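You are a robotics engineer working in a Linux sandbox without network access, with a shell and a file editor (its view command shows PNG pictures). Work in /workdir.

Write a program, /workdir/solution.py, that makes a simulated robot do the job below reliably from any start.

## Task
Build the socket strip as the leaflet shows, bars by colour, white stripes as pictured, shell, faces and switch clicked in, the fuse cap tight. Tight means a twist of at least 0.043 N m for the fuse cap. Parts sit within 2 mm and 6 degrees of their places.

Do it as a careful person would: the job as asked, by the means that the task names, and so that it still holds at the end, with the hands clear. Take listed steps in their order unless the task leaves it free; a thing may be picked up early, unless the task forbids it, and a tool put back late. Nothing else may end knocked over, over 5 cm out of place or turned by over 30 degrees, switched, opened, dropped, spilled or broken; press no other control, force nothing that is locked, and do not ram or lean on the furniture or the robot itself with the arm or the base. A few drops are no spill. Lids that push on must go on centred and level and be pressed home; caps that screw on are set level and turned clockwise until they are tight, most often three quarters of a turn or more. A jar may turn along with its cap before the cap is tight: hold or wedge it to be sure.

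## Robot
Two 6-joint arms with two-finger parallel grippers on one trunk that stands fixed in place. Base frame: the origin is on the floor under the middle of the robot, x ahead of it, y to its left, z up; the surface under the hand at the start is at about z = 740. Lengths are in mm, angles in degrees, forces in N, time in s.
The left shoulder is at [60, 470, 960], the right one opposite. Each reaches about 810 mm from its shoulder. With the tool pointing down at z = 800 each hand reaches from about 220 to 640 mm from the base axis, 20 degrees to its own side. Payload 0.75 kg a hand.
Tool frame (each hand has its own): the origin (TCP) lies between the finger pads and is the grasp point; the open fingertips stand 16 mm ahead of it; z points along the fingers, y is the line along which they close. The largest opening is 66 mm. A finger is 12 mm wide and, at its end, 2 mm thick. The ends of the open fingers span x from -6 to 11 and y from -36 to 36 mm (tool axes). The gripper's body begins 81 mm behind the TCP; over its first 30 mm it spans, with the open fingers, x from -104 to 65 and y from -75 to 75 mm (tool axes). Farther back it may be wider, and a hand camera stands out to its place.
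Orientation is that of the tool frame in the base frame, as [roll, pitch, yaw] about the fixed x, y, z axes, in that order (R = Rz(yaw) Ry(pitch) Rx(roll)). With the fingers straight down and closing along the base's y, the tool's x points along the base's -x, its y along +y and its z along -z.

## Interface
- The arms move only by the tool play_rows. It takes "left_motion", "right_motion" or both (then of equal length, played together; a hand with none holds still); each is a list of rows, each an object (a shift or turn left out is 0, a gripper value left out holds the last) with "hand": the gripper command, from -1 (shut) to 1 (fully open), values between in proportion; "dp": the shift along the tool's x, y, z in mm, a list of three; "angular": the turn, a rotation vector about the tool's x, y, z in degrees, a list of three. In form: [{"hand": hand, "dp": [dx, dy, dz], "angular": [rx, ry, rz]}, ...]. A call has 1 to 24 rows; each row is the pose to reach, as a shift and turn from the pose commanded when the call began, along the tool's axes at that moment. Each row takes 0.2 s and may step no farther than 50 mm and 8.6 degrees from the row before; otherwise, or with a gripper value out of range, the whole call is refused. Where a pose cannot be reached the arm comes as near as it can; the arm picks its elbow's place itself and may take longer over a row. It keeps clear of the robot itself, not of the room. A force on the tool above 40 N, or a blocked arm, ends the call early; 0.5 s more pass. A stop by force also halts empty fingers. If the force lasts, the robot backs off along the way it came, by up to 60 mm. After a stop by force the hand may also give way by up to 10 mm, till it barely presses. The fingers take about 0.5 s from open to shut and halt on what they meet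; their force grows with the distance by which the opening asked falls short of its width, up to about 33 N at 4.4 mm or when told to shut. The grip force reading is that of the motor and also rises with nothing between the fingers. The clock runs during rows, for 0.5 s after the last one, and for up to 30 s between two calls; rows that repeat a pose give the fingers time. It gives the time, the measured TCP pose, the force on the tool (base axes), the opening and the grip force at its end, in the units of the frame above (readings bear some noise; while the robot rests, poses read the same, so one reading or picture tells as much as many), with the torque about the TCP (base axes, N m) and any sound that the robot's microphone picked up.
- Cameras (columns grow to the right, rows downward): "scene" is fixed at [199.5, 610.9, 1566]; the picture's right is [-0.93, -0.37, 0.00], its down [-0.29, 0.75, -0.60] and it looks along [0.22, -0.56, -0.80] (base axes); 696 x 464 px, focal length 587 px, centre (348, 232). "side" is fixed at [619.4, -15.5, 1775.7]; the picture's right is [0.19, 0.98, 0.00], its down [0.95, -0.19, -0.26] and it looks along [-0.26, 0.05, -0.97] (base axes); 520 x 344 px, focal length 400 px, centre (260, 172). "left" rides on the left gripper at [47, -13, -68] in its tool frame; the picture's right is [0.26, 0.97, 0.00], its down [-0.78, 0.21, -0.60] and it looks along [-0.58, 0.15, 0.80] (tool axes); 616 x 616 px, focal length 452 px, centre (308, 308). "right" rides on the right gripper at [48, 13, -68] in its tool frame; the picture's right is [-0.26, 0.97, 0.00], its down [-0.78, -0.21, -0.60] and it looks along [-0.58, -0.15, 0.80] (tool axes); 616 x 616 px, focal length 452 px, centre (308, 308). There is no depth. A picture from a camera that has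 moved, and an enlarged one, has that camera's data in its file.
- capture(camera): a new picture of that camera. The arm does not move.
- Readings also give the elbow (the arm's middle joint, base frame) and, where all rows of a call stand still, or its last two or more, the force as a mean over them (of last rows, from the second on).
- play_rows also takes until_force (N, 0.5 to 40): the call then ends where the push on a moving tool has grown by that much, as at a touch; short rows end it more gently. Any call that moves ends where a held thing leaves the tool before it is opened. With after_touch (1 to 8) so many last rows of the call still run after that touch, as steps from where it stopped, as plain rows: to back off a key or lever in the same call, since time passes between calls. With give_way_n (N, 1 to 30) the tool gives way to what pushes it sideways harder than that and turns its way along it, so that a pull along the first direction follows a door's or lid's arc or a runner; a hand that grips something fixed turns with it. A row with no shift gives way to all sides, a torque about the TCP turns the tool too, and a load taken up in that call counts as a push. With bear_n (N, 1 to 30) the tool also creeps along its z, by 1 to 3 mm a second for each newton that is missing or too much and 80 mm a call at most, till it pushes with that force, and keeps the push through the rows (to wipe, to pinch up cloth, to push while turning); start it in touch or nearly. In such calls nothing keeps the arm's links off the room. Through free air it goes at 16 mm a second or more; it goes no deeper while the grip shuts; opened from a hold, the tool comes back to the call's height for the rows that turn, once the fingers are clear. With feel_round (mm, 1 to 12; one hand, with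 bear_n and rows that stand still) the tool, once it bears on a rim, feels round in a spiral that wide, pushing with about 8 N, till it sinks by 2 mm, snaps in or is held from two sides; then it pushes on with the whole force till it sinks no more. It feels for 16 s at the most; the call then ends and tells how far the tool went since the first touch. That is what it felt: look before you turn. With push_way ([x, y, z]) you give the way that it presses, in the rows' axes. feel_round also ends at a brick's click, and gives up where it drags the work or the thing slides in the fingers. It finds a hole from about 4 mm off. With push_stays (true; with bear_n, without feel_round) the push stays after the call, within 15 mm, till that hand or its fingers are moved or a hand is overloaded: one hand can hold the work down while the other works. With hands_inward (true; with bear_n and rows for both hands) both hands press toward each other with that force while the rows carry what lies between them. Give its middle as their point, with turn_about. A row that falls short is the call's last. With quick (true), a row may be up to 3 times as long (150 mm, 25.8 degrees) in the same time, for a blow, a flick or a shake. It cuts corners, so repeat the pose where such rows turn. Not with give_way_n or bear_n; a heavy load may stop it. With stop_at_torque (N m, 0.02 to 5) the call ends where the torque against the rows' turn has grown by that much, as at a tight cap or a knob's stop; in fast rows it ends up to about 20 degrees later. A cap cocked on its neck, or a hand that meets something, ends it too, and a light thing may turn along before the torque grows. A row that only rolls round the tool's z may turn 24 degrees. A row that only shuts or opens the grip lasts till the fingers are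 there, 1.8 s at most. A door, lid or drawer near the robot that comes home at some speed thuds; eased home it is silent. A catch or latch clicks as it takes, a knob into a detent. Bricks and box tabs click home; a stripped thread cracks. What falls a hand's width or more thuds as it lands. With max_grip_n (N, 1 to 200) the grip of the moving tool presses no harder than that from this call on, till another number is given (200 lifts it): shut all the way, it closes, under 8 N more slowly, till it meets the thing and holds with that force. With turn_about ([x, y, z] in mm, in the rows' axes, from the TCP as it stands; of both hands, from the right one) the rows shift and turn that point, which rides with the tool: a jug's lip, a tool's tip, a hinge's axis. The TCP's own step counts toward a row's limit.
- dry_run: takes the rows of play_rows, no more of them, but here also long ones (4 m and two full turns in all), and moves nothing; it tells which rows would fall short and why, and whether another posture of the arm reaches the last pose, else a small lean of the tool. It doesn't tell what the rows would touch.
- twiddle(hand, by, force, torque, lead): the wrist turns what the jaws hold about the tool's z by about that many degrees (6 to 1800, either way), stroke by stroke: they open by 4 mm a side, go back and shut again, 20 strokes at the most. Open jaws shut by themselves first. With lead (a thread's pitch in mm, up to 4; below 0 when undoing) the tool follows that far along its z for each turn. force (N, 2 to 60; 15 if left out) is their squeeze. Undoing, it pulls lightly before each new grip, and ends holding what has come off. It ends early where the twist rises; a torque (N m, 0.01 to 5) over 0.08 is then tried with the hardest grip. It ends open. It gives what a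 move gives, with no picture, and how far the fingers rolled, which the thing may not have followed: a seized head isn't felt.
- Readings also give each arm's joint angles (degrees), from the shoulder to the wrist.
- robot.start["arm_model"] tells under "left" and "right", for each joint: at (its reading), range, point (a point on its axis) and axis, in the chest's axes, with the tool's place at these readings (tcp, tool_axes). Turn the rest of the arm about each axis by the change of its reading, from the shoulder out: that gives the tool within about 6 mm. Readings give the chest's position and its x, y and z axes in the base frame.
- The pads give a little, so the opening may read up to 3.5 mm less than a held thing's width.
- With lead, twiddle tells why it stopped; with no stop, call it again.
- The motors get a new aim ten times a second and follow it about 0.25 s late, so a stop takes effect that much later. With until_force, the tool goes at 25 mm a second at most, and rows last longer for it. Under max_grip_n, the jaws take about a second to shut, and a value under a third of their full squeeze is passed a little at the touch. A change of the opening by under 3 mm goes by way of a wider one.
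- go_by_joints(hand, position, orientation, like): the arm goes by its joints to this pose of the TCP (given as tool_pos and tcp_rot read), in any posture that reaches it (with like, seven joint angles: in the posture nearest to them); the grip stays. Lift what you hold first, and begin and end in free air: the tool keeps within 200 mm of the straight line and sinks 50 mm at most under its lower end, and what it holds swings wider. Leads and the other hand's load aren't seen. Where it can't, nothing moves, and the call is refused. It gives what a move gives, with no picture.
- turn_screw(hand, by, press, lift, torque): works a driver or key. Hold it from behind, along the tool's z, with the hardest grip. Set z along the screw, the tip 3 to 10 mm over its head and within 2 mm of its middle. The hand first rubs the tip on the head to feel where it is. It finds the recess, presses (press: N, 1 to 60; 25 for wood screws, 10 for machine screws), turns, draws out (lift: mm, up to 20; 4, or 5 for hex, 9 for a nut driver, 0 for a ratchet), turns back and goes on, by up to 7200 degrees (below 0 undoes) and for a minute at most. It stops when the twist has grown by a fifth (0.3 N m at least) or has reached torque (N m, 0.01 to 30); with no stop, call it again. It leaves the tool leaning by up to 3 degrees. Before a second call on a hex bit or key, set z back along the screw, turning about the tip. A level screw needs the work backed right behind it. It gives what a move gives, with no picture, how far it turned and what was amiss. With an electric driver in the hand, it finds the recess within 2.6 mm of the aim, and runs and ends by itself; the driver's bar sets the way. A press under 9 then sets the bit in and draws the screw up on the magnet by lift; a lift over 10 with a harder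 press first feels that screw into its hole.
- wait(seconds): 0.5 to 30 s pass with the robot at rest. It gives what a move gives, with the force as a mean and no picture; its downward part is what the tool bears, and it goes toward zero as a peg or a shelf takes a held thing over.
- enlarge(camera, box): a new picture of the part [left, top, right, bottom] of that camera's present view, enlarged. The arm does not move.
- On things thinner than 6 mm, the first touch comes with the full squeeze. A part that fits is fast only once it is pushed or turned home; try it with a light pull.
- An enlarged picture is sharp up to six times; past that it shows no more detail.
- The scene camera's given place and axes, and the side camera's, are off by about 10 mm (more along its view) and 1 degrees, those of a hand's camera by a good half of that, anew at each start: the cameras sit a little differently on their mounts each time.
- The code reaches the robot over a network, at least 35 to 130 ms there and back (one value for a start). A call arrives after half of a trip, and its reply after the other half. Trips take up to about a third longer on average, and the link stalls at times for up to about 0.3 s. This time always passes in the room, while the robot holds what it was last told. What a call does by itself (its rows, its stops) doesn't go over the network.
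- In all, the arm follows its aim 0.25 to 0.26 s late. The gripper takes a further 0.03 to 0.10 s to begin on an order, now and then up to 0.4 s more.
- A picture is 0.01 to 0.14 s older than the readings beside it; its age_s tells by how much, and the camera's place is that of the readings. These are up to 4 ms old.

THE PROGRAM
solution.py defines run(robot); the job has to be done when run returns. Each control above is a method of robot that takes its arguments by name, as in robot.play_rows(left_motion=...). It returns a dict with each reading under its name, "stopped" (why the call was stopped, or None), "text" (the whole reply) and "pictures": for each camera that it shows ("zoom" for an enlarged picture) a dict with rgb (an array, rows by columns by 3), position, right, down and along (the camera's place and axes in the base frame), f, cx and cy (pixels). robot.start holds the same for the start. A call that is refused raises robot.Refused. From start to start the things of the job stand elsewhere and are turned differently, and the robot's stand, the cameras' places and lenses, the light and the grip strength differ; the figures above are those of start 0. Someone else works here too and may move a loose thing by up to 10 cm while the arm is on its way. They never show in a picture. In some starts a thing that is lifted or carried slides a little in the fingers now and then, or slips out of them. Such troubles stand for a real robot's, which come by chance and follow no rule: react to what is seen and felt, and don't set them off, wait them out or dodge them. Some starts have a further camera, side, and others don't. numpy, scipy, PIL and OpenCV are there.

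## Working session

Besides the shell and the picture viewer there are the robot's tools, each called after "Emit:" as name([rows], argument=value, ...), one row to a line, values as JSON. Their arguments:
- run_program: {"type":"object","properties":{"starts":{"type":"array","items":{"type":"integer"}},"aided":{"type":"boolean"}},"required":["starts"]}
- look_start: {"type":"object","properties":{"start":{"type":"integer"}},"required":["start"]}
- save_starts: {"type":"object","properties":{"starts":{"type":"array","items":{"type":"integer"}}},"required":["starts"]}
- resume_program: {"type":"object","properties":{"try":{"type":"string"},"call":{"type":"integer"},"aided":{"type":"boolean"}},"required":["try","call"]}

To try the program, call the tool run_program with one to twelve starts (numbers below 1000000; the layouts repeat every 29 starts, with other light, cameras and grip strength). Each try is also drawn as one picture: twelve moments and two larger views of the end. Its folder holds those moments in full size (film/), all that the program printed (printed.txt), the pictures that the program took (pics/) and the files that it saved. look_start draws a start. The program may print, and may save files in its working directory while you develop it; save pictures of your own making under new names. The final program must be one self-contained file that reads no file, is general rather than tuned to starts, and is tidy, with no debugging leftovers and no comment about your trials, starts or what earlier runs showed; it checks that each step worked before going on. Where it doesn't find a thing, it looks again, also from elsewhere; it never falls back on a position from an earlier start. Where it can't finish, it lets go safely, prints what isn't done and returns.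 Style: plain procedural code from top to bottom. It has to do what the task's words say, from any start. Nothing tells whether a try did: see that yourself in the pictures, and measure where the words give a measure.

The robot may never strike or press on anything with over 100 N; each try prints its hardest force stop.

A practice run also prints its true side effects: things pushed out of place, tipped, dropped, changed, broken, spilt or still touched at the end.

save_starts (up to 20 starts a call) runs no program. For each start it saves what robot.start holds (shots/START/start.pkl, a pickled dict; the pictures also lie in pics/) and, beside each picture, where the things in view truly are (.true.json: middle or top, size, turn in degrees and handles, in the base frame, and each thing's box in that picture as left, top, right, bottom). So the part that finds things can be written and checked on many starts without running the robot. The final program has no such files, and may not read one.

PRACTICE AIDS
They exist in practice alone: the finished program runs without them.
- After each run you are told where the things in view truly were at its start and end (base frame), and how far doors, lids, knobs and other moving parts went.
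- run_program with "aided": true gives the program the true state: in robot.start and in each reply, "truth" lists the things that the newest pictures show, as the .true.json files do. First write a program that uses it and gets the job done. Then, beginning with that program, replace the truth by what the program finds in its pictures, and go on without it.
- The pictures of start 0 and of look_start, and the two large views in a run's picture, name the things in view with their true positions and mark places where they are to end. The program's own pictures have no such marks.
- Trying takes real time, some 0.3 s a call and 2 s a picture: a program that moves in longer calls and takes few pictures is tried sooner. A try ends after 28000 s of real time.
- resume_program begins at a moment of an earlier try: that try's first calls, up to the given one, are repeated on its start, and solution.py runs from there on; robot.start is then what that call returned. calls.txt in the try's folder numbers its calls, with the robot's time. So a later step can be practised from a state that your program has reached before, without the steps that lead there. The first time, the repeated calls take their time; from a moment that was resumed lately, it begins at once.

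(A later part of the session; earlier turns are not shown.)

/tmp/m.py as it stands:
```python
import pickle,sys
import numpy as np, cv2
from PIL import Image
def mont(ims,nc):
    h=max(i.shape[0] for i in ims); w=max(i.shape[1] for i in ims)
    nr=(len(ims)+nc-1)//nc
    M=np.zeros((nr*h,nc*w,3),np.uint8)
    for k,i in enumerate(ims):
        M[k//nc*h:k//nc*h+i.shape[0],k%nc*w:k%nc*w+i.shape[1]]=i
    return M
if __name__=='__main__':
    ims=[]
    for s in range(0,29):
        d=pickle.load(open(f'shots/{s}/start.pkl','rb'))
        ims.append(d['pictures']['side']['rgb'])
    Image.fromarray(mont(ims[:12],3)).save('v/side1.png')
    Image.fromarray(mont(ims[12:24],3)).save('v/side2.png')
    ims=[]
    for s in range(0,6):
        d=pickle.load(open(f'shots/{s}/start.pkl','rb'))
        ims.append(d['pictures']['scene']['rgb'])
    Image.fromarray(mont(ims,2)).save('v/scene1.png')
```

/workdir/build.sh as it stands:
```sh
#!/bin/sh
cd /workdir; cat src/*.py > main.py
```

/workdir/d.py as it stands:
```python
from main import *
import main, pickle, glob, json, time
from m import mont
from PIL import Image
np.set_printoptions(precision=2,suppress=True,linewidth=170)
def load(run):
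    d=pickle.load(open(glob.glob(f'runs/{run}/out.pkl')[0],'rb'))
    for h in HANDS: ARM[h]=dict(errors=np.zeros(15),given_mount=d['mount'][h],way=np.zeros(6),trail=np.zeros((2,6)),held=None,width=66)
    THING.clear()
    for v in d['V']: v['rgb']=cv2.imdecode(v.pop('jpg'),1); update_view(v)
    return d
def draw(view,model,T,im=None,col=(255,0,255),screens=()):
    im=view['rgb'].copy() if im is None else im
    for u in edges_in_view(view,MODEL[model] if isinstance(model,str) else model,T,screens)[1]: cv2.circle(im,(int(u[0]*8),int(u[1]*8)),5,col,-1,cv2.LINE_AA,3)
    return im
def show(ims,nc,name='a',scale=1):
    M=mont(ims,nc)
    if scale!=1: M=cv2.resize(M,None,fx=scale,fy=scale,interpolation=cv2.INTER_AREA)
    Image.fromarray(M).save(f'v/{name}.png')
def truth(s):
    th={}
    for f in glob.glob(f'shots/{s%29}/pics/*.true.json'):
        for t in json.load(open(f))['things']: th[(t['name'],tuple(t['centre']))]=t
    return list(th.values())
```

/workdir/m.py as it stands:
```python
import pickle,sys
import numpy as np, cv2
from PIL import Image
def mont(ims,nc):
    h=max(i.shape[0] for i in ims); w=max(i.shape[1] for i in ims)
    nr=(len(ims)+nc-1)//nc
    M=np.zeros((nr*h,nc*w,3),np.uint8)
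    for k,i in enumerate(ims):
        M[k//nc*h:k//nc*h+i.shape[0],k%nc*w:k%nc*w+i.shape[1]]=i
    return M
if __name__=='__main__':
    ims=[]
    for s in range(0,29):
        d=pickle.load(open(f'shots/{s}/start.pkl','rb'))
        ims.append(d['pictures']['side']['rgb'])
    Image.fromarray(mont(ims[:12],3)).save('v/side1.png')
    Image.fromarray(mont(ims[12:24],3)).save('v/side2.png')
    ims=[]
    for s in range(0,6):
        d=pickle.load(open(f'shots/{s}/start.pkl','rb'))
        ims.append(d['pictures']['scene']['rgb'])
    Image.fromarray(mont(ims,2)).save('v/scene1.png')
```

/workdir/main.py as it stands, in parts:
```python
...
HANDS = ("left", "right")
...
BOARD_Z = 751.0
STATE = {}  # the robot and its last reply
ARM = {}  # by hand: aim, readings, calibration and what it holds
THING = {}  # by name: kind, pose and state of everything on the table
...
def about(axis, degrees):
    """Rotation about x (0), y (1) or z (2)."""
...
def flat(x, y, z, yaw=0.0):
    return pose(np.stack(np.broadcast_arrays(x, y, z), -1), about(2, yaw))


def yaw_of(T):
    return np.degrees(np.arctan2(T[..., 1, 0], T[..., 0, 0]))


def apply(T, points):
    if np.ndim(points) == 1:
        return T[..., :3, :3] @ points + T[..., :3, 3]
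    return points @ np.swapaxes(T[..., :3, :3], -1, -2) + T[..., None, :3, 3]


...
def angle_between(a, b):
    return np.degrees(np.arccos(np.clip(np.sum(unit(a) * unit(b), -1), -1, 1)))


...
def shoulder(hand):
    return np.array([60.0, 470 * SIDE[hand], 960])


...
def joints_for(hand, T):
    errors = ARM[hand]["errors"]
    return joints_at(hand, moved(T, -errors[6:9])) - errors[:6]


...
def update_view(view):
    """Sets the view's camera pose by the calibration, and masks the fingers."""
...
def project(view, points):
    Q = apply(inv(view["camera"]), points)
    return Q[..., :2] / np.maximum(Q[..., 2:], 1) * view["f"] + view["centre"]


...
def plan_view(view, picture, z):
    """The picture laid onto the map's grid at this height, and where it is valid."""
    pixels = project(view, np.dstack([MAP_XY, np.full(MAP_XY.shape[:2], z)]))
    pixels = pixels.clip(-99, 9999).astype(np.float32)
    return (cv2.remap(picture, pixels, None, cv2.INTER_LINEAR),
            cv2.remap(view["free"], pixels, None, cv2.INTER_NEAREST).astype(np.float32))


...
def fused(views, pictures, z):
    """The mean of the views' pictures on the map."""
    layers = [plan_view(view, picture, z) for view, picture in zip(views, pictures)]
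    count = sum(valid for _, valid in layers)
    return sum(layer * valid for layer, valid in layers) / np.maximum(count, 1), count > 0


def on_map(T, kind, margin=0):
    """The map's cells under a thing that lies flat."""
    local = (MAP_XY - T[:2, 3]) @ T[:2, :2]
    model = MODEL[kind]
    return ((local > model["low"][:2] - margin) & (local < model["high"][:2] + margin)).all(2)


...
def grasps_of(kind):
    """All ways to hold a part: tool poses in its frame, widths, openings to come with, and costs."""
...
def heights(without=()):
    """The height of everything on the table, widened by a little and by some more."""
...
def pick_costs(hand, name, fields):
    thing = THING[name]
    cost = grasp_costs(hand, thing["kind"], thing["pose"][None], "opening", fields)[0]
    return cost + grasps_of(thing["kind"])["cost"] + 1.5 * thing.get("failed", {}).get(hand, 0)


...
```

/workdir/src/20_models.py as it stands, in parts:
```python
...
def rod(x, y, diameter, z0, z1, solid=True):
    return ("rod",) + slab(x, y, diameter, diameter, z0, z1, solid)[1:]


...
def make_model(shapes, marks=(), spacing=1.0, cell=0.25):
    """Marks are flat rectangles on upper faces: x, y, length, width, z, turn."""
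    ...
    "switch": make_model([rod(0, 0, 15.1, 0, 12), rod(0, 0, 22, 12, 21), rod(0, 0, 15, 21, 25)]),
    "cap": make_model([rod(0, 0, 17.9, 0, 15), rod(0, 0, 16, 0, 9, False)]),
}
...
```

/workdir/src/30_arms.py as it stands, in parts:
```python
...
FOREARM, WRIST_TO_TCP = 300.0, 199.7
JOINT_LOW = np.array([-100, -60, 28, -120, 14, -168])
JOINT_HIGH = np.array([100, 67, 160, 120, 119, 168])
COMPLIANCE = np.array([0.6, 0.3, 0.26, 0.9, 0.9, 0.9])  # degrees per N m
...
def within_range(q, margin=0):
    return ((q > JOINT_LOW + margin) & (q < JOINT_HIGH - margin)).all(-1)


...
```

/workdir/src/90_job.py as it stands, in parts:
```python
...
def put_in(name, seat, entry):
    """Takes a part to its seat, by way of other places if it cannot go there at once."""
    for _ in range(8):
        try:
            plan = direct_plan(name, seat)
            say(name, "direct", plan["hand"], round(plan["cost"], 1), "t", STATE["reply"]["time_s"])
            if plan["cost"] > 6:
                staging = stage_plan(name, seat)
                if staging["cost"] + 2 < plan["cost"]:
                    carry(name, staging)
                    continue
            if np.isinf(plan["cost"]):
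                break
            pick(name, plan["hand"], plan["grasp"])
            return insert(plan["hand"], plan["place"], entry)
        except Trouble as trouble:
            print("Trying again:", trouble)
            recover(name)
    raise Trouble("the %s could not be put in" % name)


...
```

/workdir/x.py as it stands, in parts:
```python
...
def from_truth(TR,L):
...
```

```bash
cd /workdir; cat > a.py <<'E'
from x import *
import d,time
def setup(s):
    dd=pickle.load(open('runs/015_start9/state_survey.pkl','rb')); ARM.update(dd[0]); THING.clear()
    TR=d.truth(s); tl=[t for t in TR if t['name']=='lower shell'][0]; fu=[t for t in TR if 'fuse'in t['name'] and 'cer' in t['name']][0]
    L={'lower':flat(*tl['centre'][:2],751,tl['yaw']),'board':flat(fu['centre'][0]+122,fu['centre'][1]+170,751,-90)}
    from_truth(TR,L)
if __name__=='__main__':
  for s,names in((0,['face 0','face 1','face 2']),(10,['shutter 2','face 2']),(8,['shutter 1']),(20,['brown bar','green bar','blue bar'])):
    setup(s); print(s,'lower',THING['lower']['pose'][:2,3],'upper',THING['upper']['pose'][:2,3],yaw_of(THING['upper']['pose']),STATE['board'][:2,3])
    for n in names:
        f=heights([n]); th=THING[n]; G=grasps_of(th['kind'])
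        print('  ',n,th['pose'][:3,3],yaw_of(th['pose']),len(G['pose']),[(h,np.isfinite(pick_costs(h,n,None)).sum(),np.isfinite(pick_costs(h,n,f)).sum()) for h in HANDS])
  G=grasps_of('face'); print(sorted(set(np.round(angle_between(G['pose'][:,:3,2],-Z),1))))
E
export OPENBLAS_NUM_THREADS=1; time python a.py
```

```text
0 lower [509.  70.] upper [414.  70.] -90.0 [479.  70.]
   face 0 [ 499. -110.  751.] -90.0 576 [('left', np.int64(0), np.int64(0)), ('right', np.int64(105), np.int64(96))]
   face 1 [ 536. -253.  739.] 47.0 576 [('left', np.int64(0), np.int64(0)), ('right', np.int64(120), np.int64(0))]
   face 2 [ 635. -166.  751.] -95.0 576 [('left', np.int64(0), np.int64(0)), ('right', np.int64(28), np.int64(22))]
10 lower [582.  54.] upper [414.  20.] -90.0 [479.  20.]
   shutter 2 [ 635. -109.  751.] 78.0 808 [('left', np.int64(0), np.int64(0)), ('right', np.int64(0), np.int64(0))]
   face 2 [ 648. -196.  739.] -3.999999999999997 576 [('left', np.int64(0), np.int64(0)), ('right', np.int64(29), np.int64(0))]
8 lower [496. -35.] upper [414. -30.] -90.0 [479. -30.]
   shutter 1 [658. -72. 740.] -97.0 808 [('left', np.int64(0), np.int64(0)), ('right', np.int64(0), np.int64(0))]
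20 lower [509. -30.] upper [383. -34.] -99.0 [479. -30.]
   brown bar [359. 187. 753.] -90.0 864 [('left', np.int64(261), np.int64(245)), ('right', np.int64(21), np.int64(12))]
   green bar [394. 187. 753.] -90.0 864 [('left', np.int64(252), np.int64(242)), ('right', np.int64(12), np.int64(6))]
   blue bar [429. 187. 753.] -90.0 864 [('left', np.int64(243), np.int64(236)), ('right', np.int64(0), np.int64(0))]
[np.float64(0.0), np.float64(7.5), np.float64(15.0), np.float64(22.5), np.float64(30.0), np.float64(37.5), np.float64(45.0), np.float64(52.5), np.float64(60.0), np.float64(67.5), np.float64(75.0), np.float64(82.5), np.float64(90.0), np.float64(97.5), np.float64(105.0), np.float64(112.5), np.float64(120.0), np.float64(127.5), np.float64(135.0), np.float64(142.5), np.float64(150.0), np.float64(157.5), np.float64(165.0), np.float64(172.5), np.float64(180.0)]
real	0m2.296s
user	0m2.006s
sys	0m0.252s
```

```bash
cd /workdir; cat > b.py <<'E'
from a import *
m=pickle.load(open('shots/9/start.pkl','rb'))['arm_model']['right']
print([(j['at'],j['range']) for j in m['joints']] if 'joints' in m else m)
setup(10); th=THING['shutter 2']; G=grasps_of('shutter'); P=th['pose']@G['pose']; ok=(P[:,2,2]<-.55)&(abs(P[:,2,1])<.1)
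q=joints_for('right',P[ok]); t=angle_between(P[ok][:,:3,2],-Z); i=np.argsort(-q[:,2])[:40:4]; print(np.c_[q[i],t[i]])
far=[]
for s in range(29):
    for t in d.truth(s):
        if t['name'] in KIND and 'shell' not in t['name']:
            r=min(norm(np.array(t['centre'][:2])-shoulder(h)[:2]) for h in HANDS)
            if r>645: far.append((round(r),s,KIND[t['name']],t['tilt'],t['foot_top_z'][0]))
print(sorted(set(far))[::-1])
E
export OPENBLAS_NUM_THREADS=1; time python b.py
```

```text
{'at': [50.54, 9.43, 0.0, 74.27, -0.07, 97.44, 50.3], 'range': [[-175.0, 175.0], [-104.0, 70.0], [0.0, 0.0], [2.0, 178.0], [-175.0, 175.0], [-105.0, 126.0], [-175.0, 175.0]], 'point': [[60.0, -470.0, -48.1], [60.0, -470.0, 0.0], [60.0, -470.0, 0.0], [128.6, -386.7, 286.2], [254.9, -233.2, 308.1], [318.1, -156.5, 319.1], [316.9, -158.2, 214.4]], 'axis': [[0.0, 0.0, 1.0], [-0.7721, 0.6356, 0.0], [0.0, 0.0, 0.0], [-0.7721, 0.6356, 0.0], [0.6317, 0.7674, 0.1097], [-0.772, 0.6356, -0.0011], [-0.0118, -0.0161, -0.9998]], 'slides': [False, False, False, False, False, False, False], 'tcp': [315.8, -159.7, 119.4], 'tool_axes': [[-0.9999, -0.0031, 0.011], [-0.0033, 0.9999, -0.0161], [-0.011, -0.0161, -0.9998]]}
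[[ 44.55  66.32  50.87 -62.9   47.87 -85.45  52.5 ]
 [ 44.45  67.92  49.71 -63.26  47.59 -84.98  52.5 ]
 [ 44.12  67.8   48.87 -62.53  47.77  93.7   52.5 ]
 [ 19.81  68.64  47.99  61.97  49.49  84.37  52.5 ]
 [ 20.14  68.51  47.17  61.29  49.67 -94.36  52.5 ]
 [ 20.38  69.24  46.08  61.04  49.66 -93.82  52.5 ]
 [ 42.67  66.64  44.77 -48.76  50.01  80.44  45.  ]
 [ 21.34  67.43  44.07  48.75  51.4   97.04  45.  ]
 [ 42.48  68.64  43.09 -48.93  49.66  80.59  45.  ]
 [ 21.8   68.01  42.15  47.9   51.96 -81.33  45.  ]]
[(737, 7, 'holder', 0, 751.0), (734, 1, 'switch', 0, 740.0), (728, 25, 'holder', 0, 751.0), (727, 5, 'shutter', 0, 751.0), (722, 6, 'switch', 0, 751.0), (721, 26, 'holder', 0, 751.0), (718, 8, 'shutter', 0, 740.0), (717, 15, 'shutter', 0, 751.0), (715, 9, 'switch', 180, 740.0), (713, 4, 'shutter', 0, 751.0), (712, 20, 'holder', 0, 751.0), (709, 22, 'holder', 0, 751.0), (706, 15, 'holder', 0, 751.0), (703, 1, 'shutter', 0, 751.0), (693, 21, 'shutter', 0, 751.0), (692, 28, 'inlet', 0, 751.0), (692, 19, 'holder', 64, 741.0), (692, 2, 'inlet', 0, 751.0), (690, 11, 'shutter', 0, 751.0), (686, 4, 'holder', 0, 751.0), (685, 19, 'shutter', 0, 751.0), (683, 5, 'switch', 0, 751.0), (682, 24, 'inlet', 0, 751.0), (680, 15, 'shutter', 0, 740.0), (679, 10, 'shutter', 0, 751.0), (679, 0, 'switch', 0, 751.0), (678, 23, 'shutter', 0, 751.0), (677, 18, 'shutter', 0, 740.0), (677, 17, 'holder', 0, 751.0), (677, 4, 'shutter', 0, 751.0), (676, 2, 'holder', 0, 751.0), (670, 11, 'inlet', 0, 751.0), (668, 8, 'holder', 0, 751.0), (666, 4, 'face', 20, 739.0), (665, 11, 'face', 17, 739.0), (653, 25, 'shutter', 48, 740.0), (653, 8, 'inlet', 0, 751.0), (651, 1, 'face', 27, 739.0), (650, 13, 'holder', 0, 751.0), (650, 0, 'face', 0, 751.0), (649, 23, 'inlet', 0, 751.0), (649, 10, 'face', 24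, 739.0), (647, 13, 'shutter', 37, 740.0)]
real	0m0.670s
user	0m0.533s
sys	0m0.079s
```

```bash
cd /workdir; python - <<'E'
p='src/30_arms.py'; s=open(p).read()
s=s.replace("JOINT_LOW = np.array([-100, -60, 28, -120, 14, -168])","JOINT_LOW = np.array([-100, -60, 24, -120, 14, -168])").replace("[100, 67, 160, 120, 119, 168]","[100, 69.5, 160, 120, 119, 168]")
s=s.replace('''    return ((q > JOINT_LOW + margin)''','''    margin = margin * np.array([1, 0.25, 1, 1, 1, 1])
    return ((q > JOINT_LOW + margin)''')
open(p,'w').write(s)
p='src/90_job.py'; s=open(p).read()
s=s.replace('''if plan["cost"] > 6:''','''if plan["cost"] > 6 and THING[name]["kind"] not in ("bar", "upper"):''')
open(p,'w').write(s)
E
./build.sh; cat > b.py <<'E'
from a import *
for s in range(29):
    T=d.truth(s); print(s,len(T),[(KIND.get(t['name']),t['tilt']) for t in T if t['tilt']>2])
E
python b.py
```

```text
0 16 [('face', 18)]
1 16 [('cap', 90), ('face', 27)]
2 16 [('shutter', 25), ('face', 7)]
3 16 [('face', 5)]
4 16 [('shutter', 41), ('cap', 90), ('face', 20)]
5 16 [('face', 20)]
6 16 [('inlet', 90), ('shutter', 42)]
7 16 [('shutter', 119), ('shutter', 9)]
8 16 [('face', 12)]
9 16 [('shutter', 37), ('switch', 180)]
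10 16 [('face', 14), ('face', 24)]
11 16 [('shutter', 29), ('face', 4), ('face', 17)]
12 16 [('shutter', 180)]
13 16 [('shutter', 37), ('switch', 78), ('face', 5)]
14 16 []
15 16 [('face', 12)]
16 16 [('inlet', 90), ('cap', 90), ('face', 10)]
17 16 [('inlet', 20), ('shutter', 37)]
18 16 [('shutter', 18)]
19 16 [('holder', 64)]
20 16 [('shutter', 23)]
21 16 [('inlet', 24), ('cap', 90), ('face', 21)]
22 16 [('face', 15)]
23 16 []
24 16 [('face', 18)]
25 16 [('shutter', 48), ('face', 10), ('face', 17)]
26 16 [('shutter', 27)]
27 16 [('cap', 180)]
28 16 [('shutter', 26), ('shutter', 39)]
```

Emit:
run_program(starts=[14,23], aided=true)

```text
start 14: the program crashed; ended at 277 s after 156 calls; force stops 0; side effects: st inlet is still touched; picture: runs/021_start14/film.png
truly, at the start (base frame, mm): lower shell middle [509.0, -30.0, 762.0], turned -90.0 degrees; brown contact bar middle [359.0, 187.0, 764.0], turned -90.0 degrees; green contact bar middle [394.0, 187.0, 764.0], turned -90.0 degrees; blue contact bar middle [429.0, 187.0, 764.0], turned -90.0 degrees; power inlet middle [323.0, -46.0, 763.0], turned 139.0 degrees; fuse holder middle [483.0, 218.0, 773.0], turned -59.0 degrees; ceramic fuse middle [357.0, -200.0, 769.0], turned -90.0 degrees; safety shutter middle [336.0, 45.0, 757.0], turned -150.0 degrees; safety shutter middle [453.0, -252.0, 757.0], turned 83.0 degrees; safety shutter middle [292.0, -99.0, 746.0], turned -112.0 degrees; upper shell middle [414.0, -30.0, 762.0], turned -90.0 degrees; switch button middle [370.0, -383.0, 752.0], turned 43.0 degrees; fuse cap middle [357.0, -315.0, 758.0], turned 90.0 degrees; socket face middle [603.0, -154.0, 758.0], turned -156.0 degrees; socket face middle [580.0, -342.0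, 758.0], turned -13.0 degrees; socket face middle [631.0, -240.0, 758.0], turned -58.0 degrees
truly, at the end (base frame, mm): lower shell middle [530.0, 152.0, 762.0], turned -105.0 degrees; brown contact bar middle [504.0, 111.0, 769.0], turned -105.0 degrees; green contact bar middle [519.0, 109.0, 765.0], turned -105.0 degrees; blue contact bar middle [532.0, 106.0, 765.0], turned -105.0 degrees; power inlet middle [323.0, -47.0, 763.0], turned 139.0 degrees; fuse holder middle [483.0, 218.0, 773.0], turned -59.0 degrees; safety shutter middle [336.0, 45.0, 757.0], turned -150.0 degrees; safety shutter middle [453.0, -252.0, 757.0], turned 83.0 degrees; safety shutter middle [292.0, -99.0, 746.0], turned -112.0 degrees; upper shell middle [414.0, -30.0, 762.0], turned -90.0 degrees; switch button middle [370.0, -383.0, 752.0], turned 43.0 degrees; fuse cap middle [357.0, -315.0, 758.0], turned 90.0 degrees; socket face middle [603.0, -154.0, 758.0], turned -157.0 degrees; socket face middle [580.0, -342.0, 758.0], turned -13.0 degrees; socket face middle [631.0, -240.0, 758.0], turned -58.0 degrees; grey work board middle [479.0, -30.0, 752.0], turned -90.0 degrees
4.0 4.8 [-0.6  0.2 -0.7]
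  [11] look_in_hand green bar 0.50 [-0.2 -0.   1. ] [-0.6  0.2 -0.1] sd [0.1 0.1 0.8]
  [12] look_at_strip lower 0.56 [-0.   0.1  0.1] [-0.  0. -0.] sd [0.3 0.2 1.2]
   peck [-0.5  2.   8. ] [-4.1  2.1  5.1]
   peck [0.  0.2 4.2] [ 0.8 -0.5  1. ]
   sink [0.5 1.6 2.4] [-1.3  0.9  1.4]
   sink [0.5 1.5 1. ] [-4.8  3.2  4.4]
  [13] look_at_strip lower 0.66 [ 0.3  0.  -0. ] [-0. -0.  0.] sd [0.1 0.2 0.2]
blue bar direct left 1.9 t 214.8
  [14] pick blue bar 0.55 [-0.2  0.3  0.3] [ 0.  -0.5  0. ] sd [0.1 0.1 0.4]
   at grasp [ 0.   0.3 -1. ]
   closed 4.0 4.8 [ 0.5  0.1 -1.1]
  [15] look_in_hand blue bar 0.31 [ 0.1 -0.  -0.7] [ 1.3 -0.2  0.2] sd [0.2 0.1 1.1]
  [16] look_at_strip lower 0.59 [ 0.2 -0.2 -0. ] [ 0.  0. -0.] sd [0.4 0.2 1.6]
   peck [ 1.8 -0.3  6.1] [ 1.5 -1.1  7.4]
   peck [-2.9 -1.4  2.7] [-4.1  3.6  3.5]
   sink [-1.1 -0.1  2.9] [-4.9  5.3  5.4]
   sink [-0.1  1.3  2.5] [-8.9  6.6  5.6]
   sink [0.6 1.7 2.5] [-5.4  4.1  4.4]
   sink [0.9 1.6 2.4] [-4.7  3.6  3. ]
   sink [1.6 1.9 2.3] [ 3.6 -3.1  8.8]
   sink [ 0.7  0.  -1.7] [ 1.7 -0.8  7.5]
  [17] look_at_strip lower 0.63 [ 1.4 -0.6  0.1] [ 0.  -0.  -0.4] sd [0.1 0.3 0.2]
inlet direct left 0.7 t 260.6
  [18] pick inlet 0.34 [-0.5  0.1 -0.3] [ 0.1  0.3 -0.3] sd [0.1 0.1 0.3]
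   at grasp [-0.6 -1.1  1.1]
   closed 32.9 25.9 [ 1.  -1.7  0.3]
Trying again: the fingers did not close on the inlet
Traceback (most recent call last):
  File "/workdir/main.py", line 1473, in put_in
    pick(name, plan["hand"], plan["grasp"])
    ~~~~^^^^^^^^^^^^^^^^^^^^^^^^^^^^^^^^^^^
  File "/workdir/main.py", line 1314, in pick
    raise Trouble("the fingers did not close on the %s" % name)
main.Trouble: the fingers did not close on the inlet

During handling of the above exception, another exception occurred:

Traceback (most recent call last):
  File "solution.py", line 6, in run
    for name,step in INNER_STEPS.items(): put_in(name,*step)
                                          ~~~~~~^^^^^^^^^^^^
  File "/workdir/main.py", line 1477, in put_in
    recover(name)
    ~~~~~~~^^^^^^
  File "/workdir/x.py", line 57, in recover
    h=STATE['active']; assert ARM[h]['width']<2 or not ARM[h]['held']
                              ^^^^^^^^^^^^^^^^^^^^^^^^^^^^^^^^^^^^^^^
AssertionError

start 23: the program crashed; ended at 78 s after 31 calls; force stops 0; side effects: none; picture: runs/021_start23/film.png
truly, at the start (base frame, mm): lower shell middle [509.0, 70.0, 762.0], turned -90.0 degrees; brown contact bar middle [359.0, 287.0, 764.0], turned -90.0 degrees; green contact bar middle [394.0, 287.0, 764.0], turned -90.0 degrees; blue contact bar middle [429.0, 287.0, 764.0], turned -90.0 degrees; power inlet middle [627.0, 154.0, 763.0], turned -42.0 degrees; fuse holder middle [298.0, 312.0, 762.0], turned 53.0 degrees; ceramic fuse middle [357.0, -100.0, 769.0], turned -90.0 degrees; safety shutter middle [627.0, -98.0, 757.0], turned 140.0 degrees; safety shutter middle [354.0, 60.0, 757.0], turned 135.0 degrees; safety shutter middle [361.0, -203.0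, 757.0], turned 143.0 degrees; upper shell middle [414.0, 70.0, 762.0], turned -90.0 degrees; switch button middle [299.0, -272.0, 752.0], turned 151.0 degrees; fuse cap middle [300.0, -225.0, 747.0], turned -100.0 degrees; socket face middle [496.0, -100.0, 758.0], turned -2.0 degrees; socket face middle [505.0, -187.0, 758.0], turned -4.0 degrees; socket face middle [584.0, -152.0, 758.0], turned -90.0 degrees
truly, at the end (base frame, mm): lower shell middle [571.0, 69.0, 762.0], turned -91.0 degrees; brown contact bar middle [359.0, 287.0, 764.0], turned -90.0 degrees; green contact bar middle [394.0, 287.0, 764.0], turned -90.0 degrees; blue contact bar middle [429.0, 287.0, 764.0], turned -90.0 degrees; power inlet middle [627.0, 154.0, 763.0], turned -42.0 degrees; fuse holder middle [298.0, 312.0, 762.0], turned 53.0 degrees; ceramic fuse middle [357.0, -100.0, 769.0], turned -90.0 degrees; safety shutter middle [627.0, -98.0, 757.0], turned 140.0 degrees; safety shutter middle [354.0, 60.0, 757.0], turned 135.0 degrees; safety shutter middle [361.0, -203.0, 757.0], turned 143.0 degrees; upper shell middle [414.0, 70.0, 762.0], turned -90.0 degrees; switch button middle [299.0, -272.0, 752.0], turned 151.0 degrees; fuse cap middle [300.0, -225.0, 747.0], turned -100.0 degrees; socket face middle [496.0, -100.0, 758.0], turned -2.0 degrees; socket face middle [505.0, -187.0, 758.0], turned -4.0 degrees; socket face middle [584.0, -152.0, 758.0], turned -90.0 degrees
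dump survey t 49.4
strip plan -7.4060418650090805
carry lower left -7.4 [510. 220. 751.] -91.0 tilt 0.0
  [1] pick lower 0.09 [-0.5  0.4  0. ] [-0.8 -0.2 -1.6] sd [0.3 0.8 0.7]
Traceback (most recent call last):
  File "solution.py", line 5, in run
    place_strip(INNER_STEPS)
    ~~~~~~~~~~~^^^^^^^^^^^^^
  File "/workdir/main.py", line 1485, in place_strip
    carry("lower", plan)
    ~~~~~^^^^^^^^^^^^^^^
  File "/workdir/main.py", line 1405, in carry
    pick(name, plan["hand"], plan["grasp"])
    ~~~~^^^^^^^^^^^^^^^^^^^^^^^^^^^^^^^^^^^
  File "/workdir/main.py", line 1298, in pick
    raise Trouble("the %s is not where it was" % name)
main.Trouble: the lower is not where it was
```

```bash
cd /workdir; ls runs | tail -2; grep -v "at grasp\|closed" runs/021_start14/printed.txt | cut -c1-130 | head -170
```

```text
021_start14
021_start23
dump survey t 48.2
strip plan -8.746111529686823
carry lower left -8.7 [530. 145. 751.] -106.0 tilt 0.0
  [1] pick lower 0.64 [-0.1 -0.1  0.3] [ 0.1  0.2 -0. ] sd [0.1 0.1 0.3]
  [2] look_in_hand lower 0.47 [-0.2 -0.4  0.6] [-0.4 -0.  -0.2] sd [0.1 0.1 0.2]
  [3] look_at_strip lower 0.61 [0.5 0.1 0.4] [0.2 0.  0. ] sd [0.1 0.1 0.3]
brown bar direct left 0.6 t 99.2
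  [4] pick brown bar 0.52 [-0.1  0.4  0.1] [ 0.1 -0.5 -0. ] sd [0.1 0.3 0.8]
  [5] look_in_hand brown bar 0.32 [ 0.2  0.4 -0.5] [0.4 0.  0. ] sd [0.2 0.3 1. ]
  [6] look_at_strip lower 0.65 [-0.3 -0.1  0.1] [-0.  -0.  -0.1] sd [0.1 0.2 0.4]
   peck [1.2 1.2 6.4] [-1.1  2.   5.6]
   peck [0.1 0.5 6. ] [ 0.3 -1.3  7.1]
   peck [ 0.2 -0.7  3.8] [-1.5  1.5  1.5]
   sink [0.8 1.3 2.7] [-2.2  1.   3.5]
   sink [0.9 1.9 2.6] [-2.9  1.2  7.4]
   sink [1.1 1.8 2.4] [-5.5  4.9  2.6]
   sink [1.4 2.3 2.2] [ 2.  -1.4  7.5]
   sink [0.9 1.  2.1] [-3.9  3.2  5.9]
   sink [0.9 2.6 1.6] [ 0.8 -0.1  8.4]
  [7] look_in_hand brown bar 0.28 [-0.   0.2 -0.6] [ 1.8 -0.3 -0.3] sd [0.2 0.3 1. ]
  [8] look_at_strip lower 0.64 [ 1.3 -1.3  0. ] [-0.   0.   0.4] sd [0.1 0.2 0.4]
   peck [1.8 0.7 3.2] [-0.4 -0.3  1.6]
   sink [1.1 0.6 1. ] [-5.3  3.8  3.9]
  [9] look_at_strip lower 0.63 [ 0.7 -0.3 -0.1] [-0.1  0.   0.3] sd [0.1 0.2 0.2]
green bar direct left 1.2 t 176.9
  [10] pick green bar 0.50 [0.  0.1 0.3] [-0.  -0.4  0. ] sd [0.1 0.1 0.4]
  [11] look_in_hand green bar 0.50 [-0.2 -0.   1. ] [-0.6  0.2 -0.1] sd [0.1 0.1 0.8]
  [12] look_at_strip lower 0.56 [-0.   0.1  0.1] [-0.  0. -0.] sd [0.3 0.2 1.2]
   peck [-0.5  2.   8. ] [-4.1  2.1  5.1]
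   peck [0.  0.2 4.2] [ 0.8 -0.5  1. ]
   sink [0.5 1.6 2.4] [-1.3  0.9  1.4]
   sink [0.5 1.5 1. ] [-4.8  3.2  4.4]
  [13] look_at_strip lower 0.66 [ 0.3  0.  -0. ] [-0. -0.  0.] sd [0.1 0.2 0.2]
blue bar direct left 1.9 t 214.8
  [14] pick blue bar 0.55 [-0.2  0.3  0.3] [ 0.  -0.5  0. ] sd [0.1 0.1 0.4]
  [15] look_in_hand blue bar 0.31 [ 0.1 -0.  -0.7] [ 1.3 -0.2  0.2] sd [0.2 0.1 1.1]
  [16] look_at_strip lower 0.59 [ 0.2 -0.2 -0. ] [ 0.  0. -0.] sd [0.4 0.2 1.6]
   peck [ 1.8 -0.3  6.1] [ 1.5 -1.1  7.4]
   peck [-2.9 -1.4  2.7] [-4.1  3.6  3.5]
   sink [-1.1 -0.1  2.9] [-4.9  5.3  5.4]
   sink [-0.1  1.3  2.5] [-8.9  6.6  5.6]
   sink [0.6 1.7 2.5] [-5.4  4.1  4.4]
   sink [0.9 1.6 2.4] [-4.7  3.6  3. ]
   sink [1.6 1.9 2.3] [ 3.6 -3.1  8.8]
   sink [ 0.7  0.  -1.7] [ 1.7 -0.8  7.5]
  [17] look_at_strip lower 0.63 [ 1.4 -0.6  0.1] [ 0.  -0.  -0.4] sd [0.1 0.3 0.2]
inlet direct left 0.7 t 260.6
  [18] pick inlet 0.34 [-0.5  0.1 -0.3] [ 0.1  0.3 -0.3] sd [0.1 0.1 0.3]
Trying again: the fingers did not close on the inlet
Traceback (most recent call last):
  File "/workdir/main.py", line 1473, in put_in
    pick(name, plan["hand"], plan["grasp"])
    ~~~~^^^^^^^^^^^^^^^^^^^^^^^^^^^^^^^^^^^
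  File "/workdir/main.py", line 1314, in pick
    raise Trouble("the fingers did not close on the %s" % name)
main.Trouble: the fingers did not close on the inlet

During handling of the above exception, another exception occurred:

Traceback (most recent call last):
  File "solution.py", line 6, in run
    for name,step in INNER_STEPS.items(): put_in(name,*step)
                                          ~~~~~~^^^^^^^^^^^^
  File "/workdir/main.py", line 1477, in put_in
    recover(name)
    ~~~~~~~^^^^^^
  File "/workdir/x.py", line 57, in recover
    h=STATE['active']; assert ARM[h]['width']<2 or not ARM[h]['held']
                              ^^^^^^^^^^^^^^^^^^^^^^^^^^^^^^^^^^^^^^^
AssertionError
```

```bash
cd /workdir; cat > b.py <<'E'
from d import *
want=[('012_start1','cap'),('012_start16','cap'),('012_start27','cap'),('012_start5','cap'),('012_start16','inlet'),('011_start6','inlet'),('012_start5','inlet'),('012_start8','inlet'),('012_start9','switch'),('012_start13','switch'),('012_start10','switch'),('011_start19','holder')]
ims=[]
for run,n in want:
    d=load(run); vs=[v for v in d['V'] if n in v['name']]
    for v in (vs+vs)[:3]:
        im=v['rgb']; c=len(im)//2; r=int(c*.62); im=cv2.resize(im[c-r:c+r,c-r:c+r],(176,176),interpolation=cv2.INTER_AREA); im=(255*(im/255)**.6).astype(np.uint8)
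        cv2.putText(im,f"{run[9:]} {n} T{v['truth']['tilt']}",(2,11),0,.4,(255,255,0),1); ims.append(im)
show(ims,9); print({k:(v.shape if hasattr(v,'shape') else v) for k,v in vs[0].items()})
E
python b.py
```

```text
{'hand': 'left', 'f': 1147.0, 'width': 65.9, 'centre': (2,), 'q': (6,), 'name': 'fuse holder', 'truth': {'name': 'fuse holder', 'centre': [662.0, 129.0, 763.0], 'size': [20.0, 20.0, 45.0], 'yaw': 55.0, 'tilt': 64, 'foot_top_z': [741.0, 785.0]}, 'point': (3,), 'rgb': (616, 616, 3), 'tool': (4, 4), 'camera': (4, 4), 'free': (616, 616)}
```

View /workdir/v/a.png

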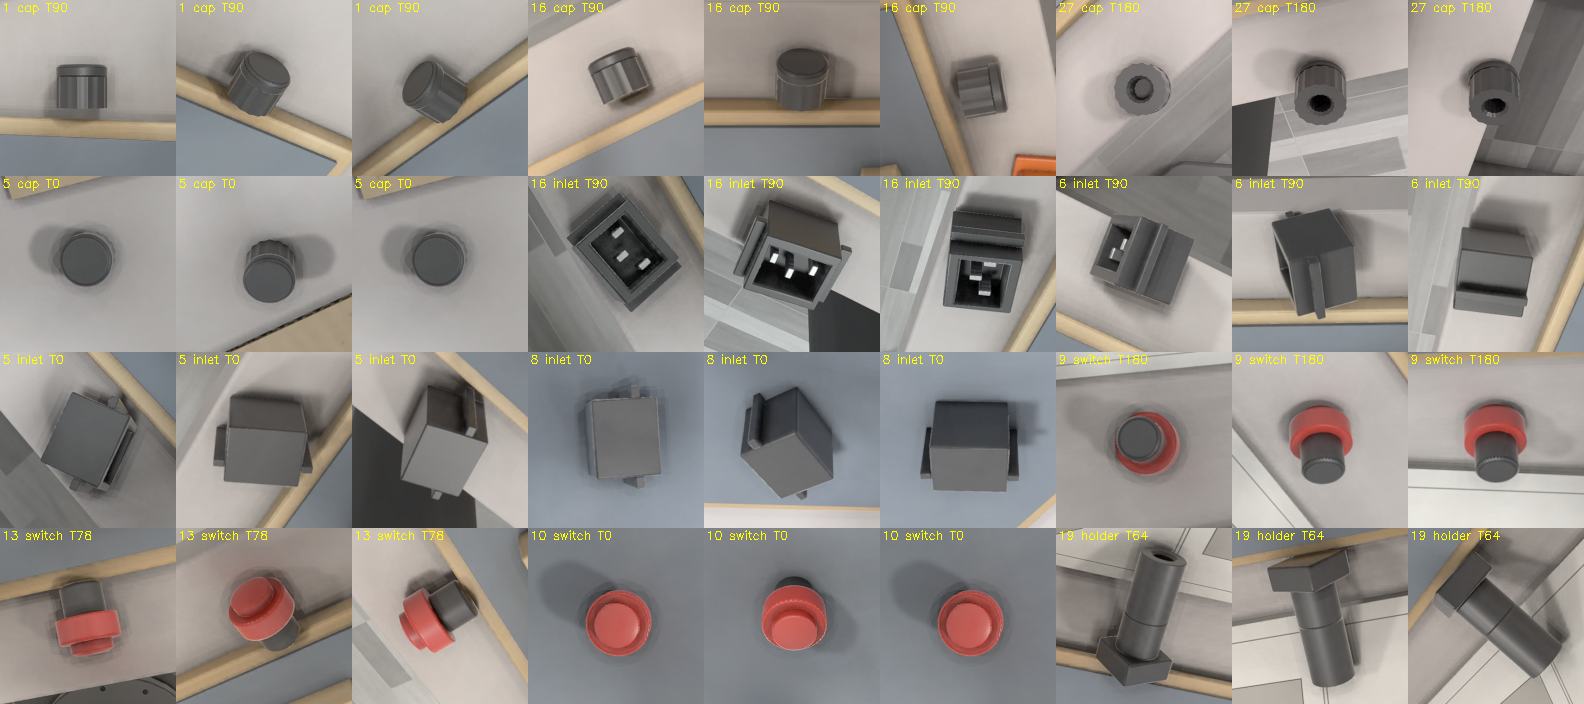

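```bash
cd /workdir; python - <<'E'
p='src/20_models.py'; s=open(p).read()
s=s.replace('''make_model([rod(0, 0, 17.9, 0, 15), rod(0, 0, 16, 0, 9, False)])''','''make_model([rod(0, 0, 17.9, 0, 15), rod(0, 0, 7.6, 0, 9, False)], spacing=0.7)''')
open(p,'w').write(s)
E
cat > src/60_finding.py <<'E'
# ---------------------------------------------------------------------------- finding the parts


def balance_white(views):
    """Takes each camera's white from the upper shell."""
    top = on_map(THING["upper"]["pose"], "upper", -4)
    for hand in HANDS:
        layers = [plan_view(view, view["rgb"], BOARD_Z + 23) for view in views if view["hand"] == hand]
        pixels = np.concatenate([layer[top & (valid > 0)] for layer, valid in layers])
        ARM[hand]["white"] = np.median(pixels, 0)


def ramp(value, zero, one):
    return np.clip((value - zero) / (one - zero), 0, 1).astype(np.float32)


def colours(view):
    """For each colour of the parts, how well every pixel matches it (0 to 1)."""
    if "colours" not in view:
        smooth = cv2.GaussianBlur(view["rgb"].astype(np.float32), (0, 0), 0.8)
        r, g, b = np.log((smooth + 6) / np.float32(ARM[view["hand"]]["white"] + 6)).transpose(2, 0, 1)
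        warm, yellow = ramp(r - g, 0.4, 0.6), ramp(g - b, 0.15, 0.35)
        view["colours"] = dict(
            blue=ramp(b - g, 0.35, 0.6), orange=warm * yellow, red=warm * (1 - yellow),
            black=ramp(g, -0.85, -1.15) * ramp(abs(b - r), 0.2, 0.12), light=g)
    return view["colours"]


E
./build.sh; cat >> d.py <<'E'
def setup(run):
    d=load(run)
    for h in HANDS: ARM[h]['errors']=d['errors'][h]
    for v in d['V']: update_view(v)
    STATE['board']=d['L']['board']
    for k in('lower','upper'): THING[k]=dict(kind=k,pose=d['L'][k])
    d['S']=[v for v in d['V'] if v['name']=='survey']; balance_white(d['S'])
    tl=[t for t in d['truth'] if t['name']=='lower shell'][0]; d['W']=d['L']['lower']@inv(flat(*tl['centre'][:2],751,tl['yaw']))
    return d
RUNS=['011_start6','011_start19']+[f'012_start{s}' for s in(1,4,5,7,8,9,10,12,13,16,20,27)]
E
cat > b.py <<'E'
from d import *
ims=[]
for run in RUNS[:12:2]:
    d=setup(run); S=d['S']; print(run,[ARM[h]['white'] for h in HANDS])
    M={k:fused(S,[colours(v)[k] for v in S],755)[0] for k in('blue','orange','red','black')}
    im=np.dstack([M['red']+M['orange'],M['orange']*.6+M['black'],M['blue']]).clip(0,1); im=(im*255).astype(np.uint8).copy()
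    for t in d['truth']:
        if 'shell' not in t['name'] and 'bar' not in t['name']:
            p=apply(d['W'],np.array(t['centre'])); cv2.circle(im,(int((p[1]+520)/2),int((p[0]-200)/2)),14,(120,120,120),1)
    ims.append(im)
show(ims,3)
E
python b.py
```

```text
011_start6 [array([241., 236., 228.]), array([190., 189., 186.])]
012_start1 [array([204., 193., 184.]), array([181., 178., 171.])]
012_start5 [array([206., 199., 191.]), array([178., 178., 175.])]
012_start8 [array([223., 220., 218.]), array([185., 181., 176.])]
012_start10 [array([202., 195., 188.]), array([193., 184., 173.])]
012_start13 [array([207., 197., 186.]), array([187., 177., 166.])]
```

View /workdir/v/a.png

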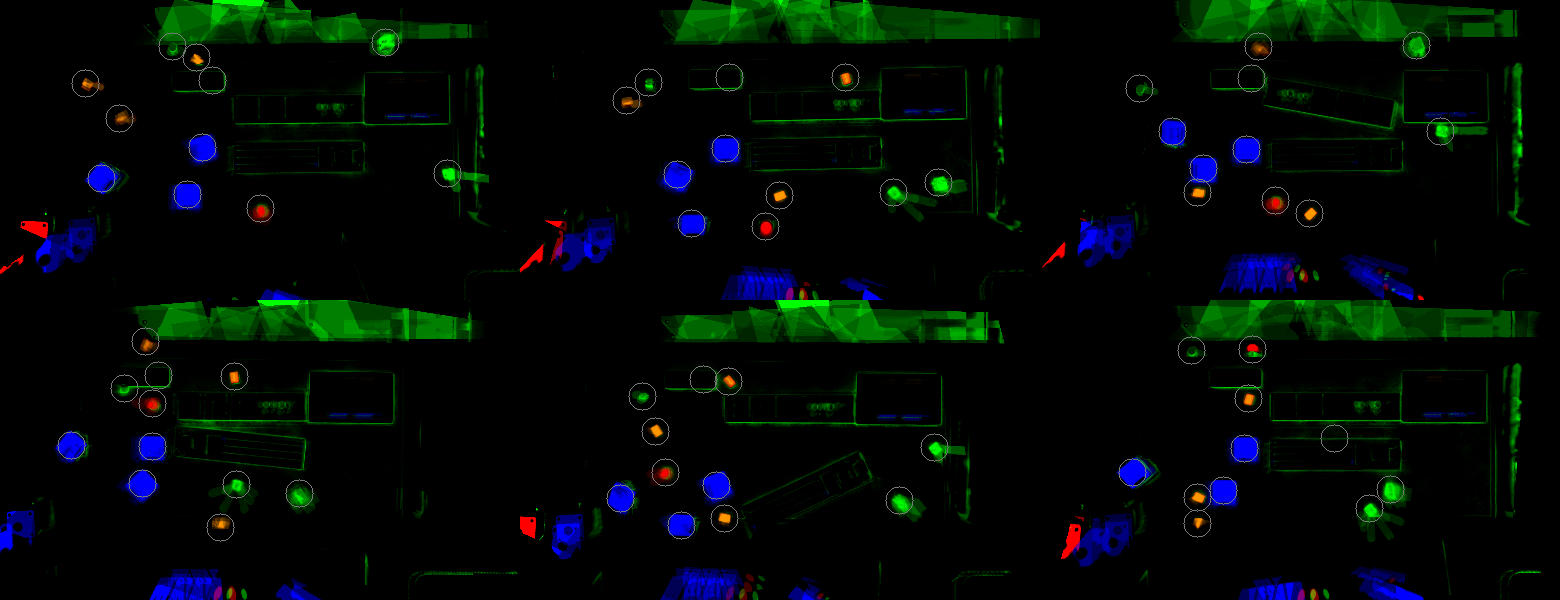

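```bash
cd /workdir; cat > b.py <<'E'
from d import *
R={}
for run in RUNS:
    d=setup(run)
    for v in d['V']:
        if v['name']=='survey': continue
        t=v['truth']; L=np.log((cv2.GaussianBlur(v['rgb'].astype(np.float32),(0,0),1)+6)/(ARM[v['hand']]['white']+6))
        c=apply(d['W'],np.array(t['centre'])); u=project(v,c).astype(int); r=int(v['f']/190*5)
        def st(px): return np.c_[px[:,1],px[:,2]-px[:,0],px[:,0]-px[:,1],px[:,1]-px[:,2]]
        R.setdefault(v['name'],[]).append(st(L[u[1]-r:u[1]+r:3,u[0]-r:u[0]+r:3].reshape(-1,3)))
        if abs(t['foot_top_z'][0]-751)<1 and np.all(abs(apply(inv(STATE['board']),c)[:2])<[280,125]) and v['name'] in('fuse holder','power inlet','fuse cap'):
            ring=project(v,np.r_[c[:2],751]+about(2,np.arange(0,360,6))[:,:,0]*26).astype(int).clip(0,615); R.setdefault('mat',[]).append(st(L[ring[:,1],ring[:,0]]))
        if abs(t['foot_top_z'][0]-740)<1 and v['name'] in('fuse cap',):
            ring=project(v,np.r_[c[:2],740]+about(2,np.arange(0,360,6))[:,:,0]*17).astype(int).clip(0,615); R.setdefault('table',[]).append(st(L[ring[:,1],ring[:,0]]))
for k,a in R.items():
    a=np.concatenate(a); print(k); 
    for n,col in zip(('g','b-r','r-g','g-b'),a.T): print('    ',n,np.percentile(col,[2,10,50,90,98]),end='')
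    print()
E
python b.py
```

```text
safety shutter
     g [-1.96 -1.54 -0.94 -0.52 -0.28]     b-r [-2.18 -1.94 -1.42 -0.95 -0.66]     r-g [0.47 0.64 0.81 0.95 0.99]     g-b [0.17 0.31 0.61 1.   1.21]
socket face
     g [-2.71 -1.44 -0.94 -0.64 -0.45]     b-r [0.06 0.59 1.02 1.15 1.47]     r-g [-0.3  -0.25 -0.2  -0.08 -0.01]     g-b [-1.17 -0.9  -0.82 -0.51 -0.05]
fuse cap
     g [-1.97 -1.59 -1.27 -0.73 -0.5 ]     b-r [-0.07 -0.02  0.03  0.05  0.08]     r-g [-0.04 -0.03 -0.01  0.02  0.05]     g-b [-0.05 -0.03 -0.02  0.    0.03]
table
     g [-1.38 -1.06 -0.35 -0.05  0.01]     b-r [-0.45 -0.06 -0.03  0.02  0.07]     r-g [-0.03 -0.01  0.03  0.04  0.16]     g-b [-0.05 -0.01  0.01  0.02  0.3 ]
ceramic fuse
     g [-1.32 -1.03 -0.44  0.12  0.33]     b-r [-0.63 -0.57 -0.29  0.04  0.09]     r-g [-0.04 -0.02  0.12  0.22  0.25]     g-b [-0.05 -0.02  0.18  0.35  0.39]
switch button
     g [-2.52 -2.05 -1.38 -0.91 -0.42]     b-r [-1.81 -1.53 -1.11 -0.17  0.04]     r-g [-0.01  0.18  1.05  1.39  1.62]     g-b [-0.03 -0.01  0.06  0.14  0.21]
power inlet
     g [-2.36 -1.97 -1.2  -0.68 -0.48]     b-r [0.01 0.02 0.04 0.08 0.16]     r-g [-0.07 -0.03 -0.02 -0.    0.01]     g-b [-0.1  -0.05 -0.02 -0.01 -0.  ]
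green contact bar
     g [-1.47 -1.19 -0.9  -0.51 -0.31]     b-r [-1.14 -0.99 -0.8  -0.45 -0.43]     r-g [0.15 0.16 0.21 0.27 0.29]     g-b [0.27 0.29 0.56 0.76 0.88]
fuse holder
     g [-3.49 -3.16 -1.73 -1.19 -0.95]     b-r [-0.05  0.    0.05  0.15  0.21]     r-g [-0.1  -0.07 -0.02  0.01  0.05]     g-b [-0.12 -0.09 -0.03 -0.    0.02]
mat
     g [-1.53 -1.09 -0.75 -0.57 -0.31]     b-r [-0.36  0.05  0.2   0.21  0.22]     r-g [-0.12 -0.11 -0.1  -0.02  0.13]     g-b [-0.12 -0.11 -0.1  -0.03  0.25]
grey work board
     g [-1.71 -1.4  -0.88 -0.25 -0.24]     b-r [-0.04 -0.02  0.15  0.2   0.22]     r-g [-0.12 -0.1  -0.08  0.01  0.02]     g-b [-0.11 -0.1  -0.08  0.01  0.02]
```

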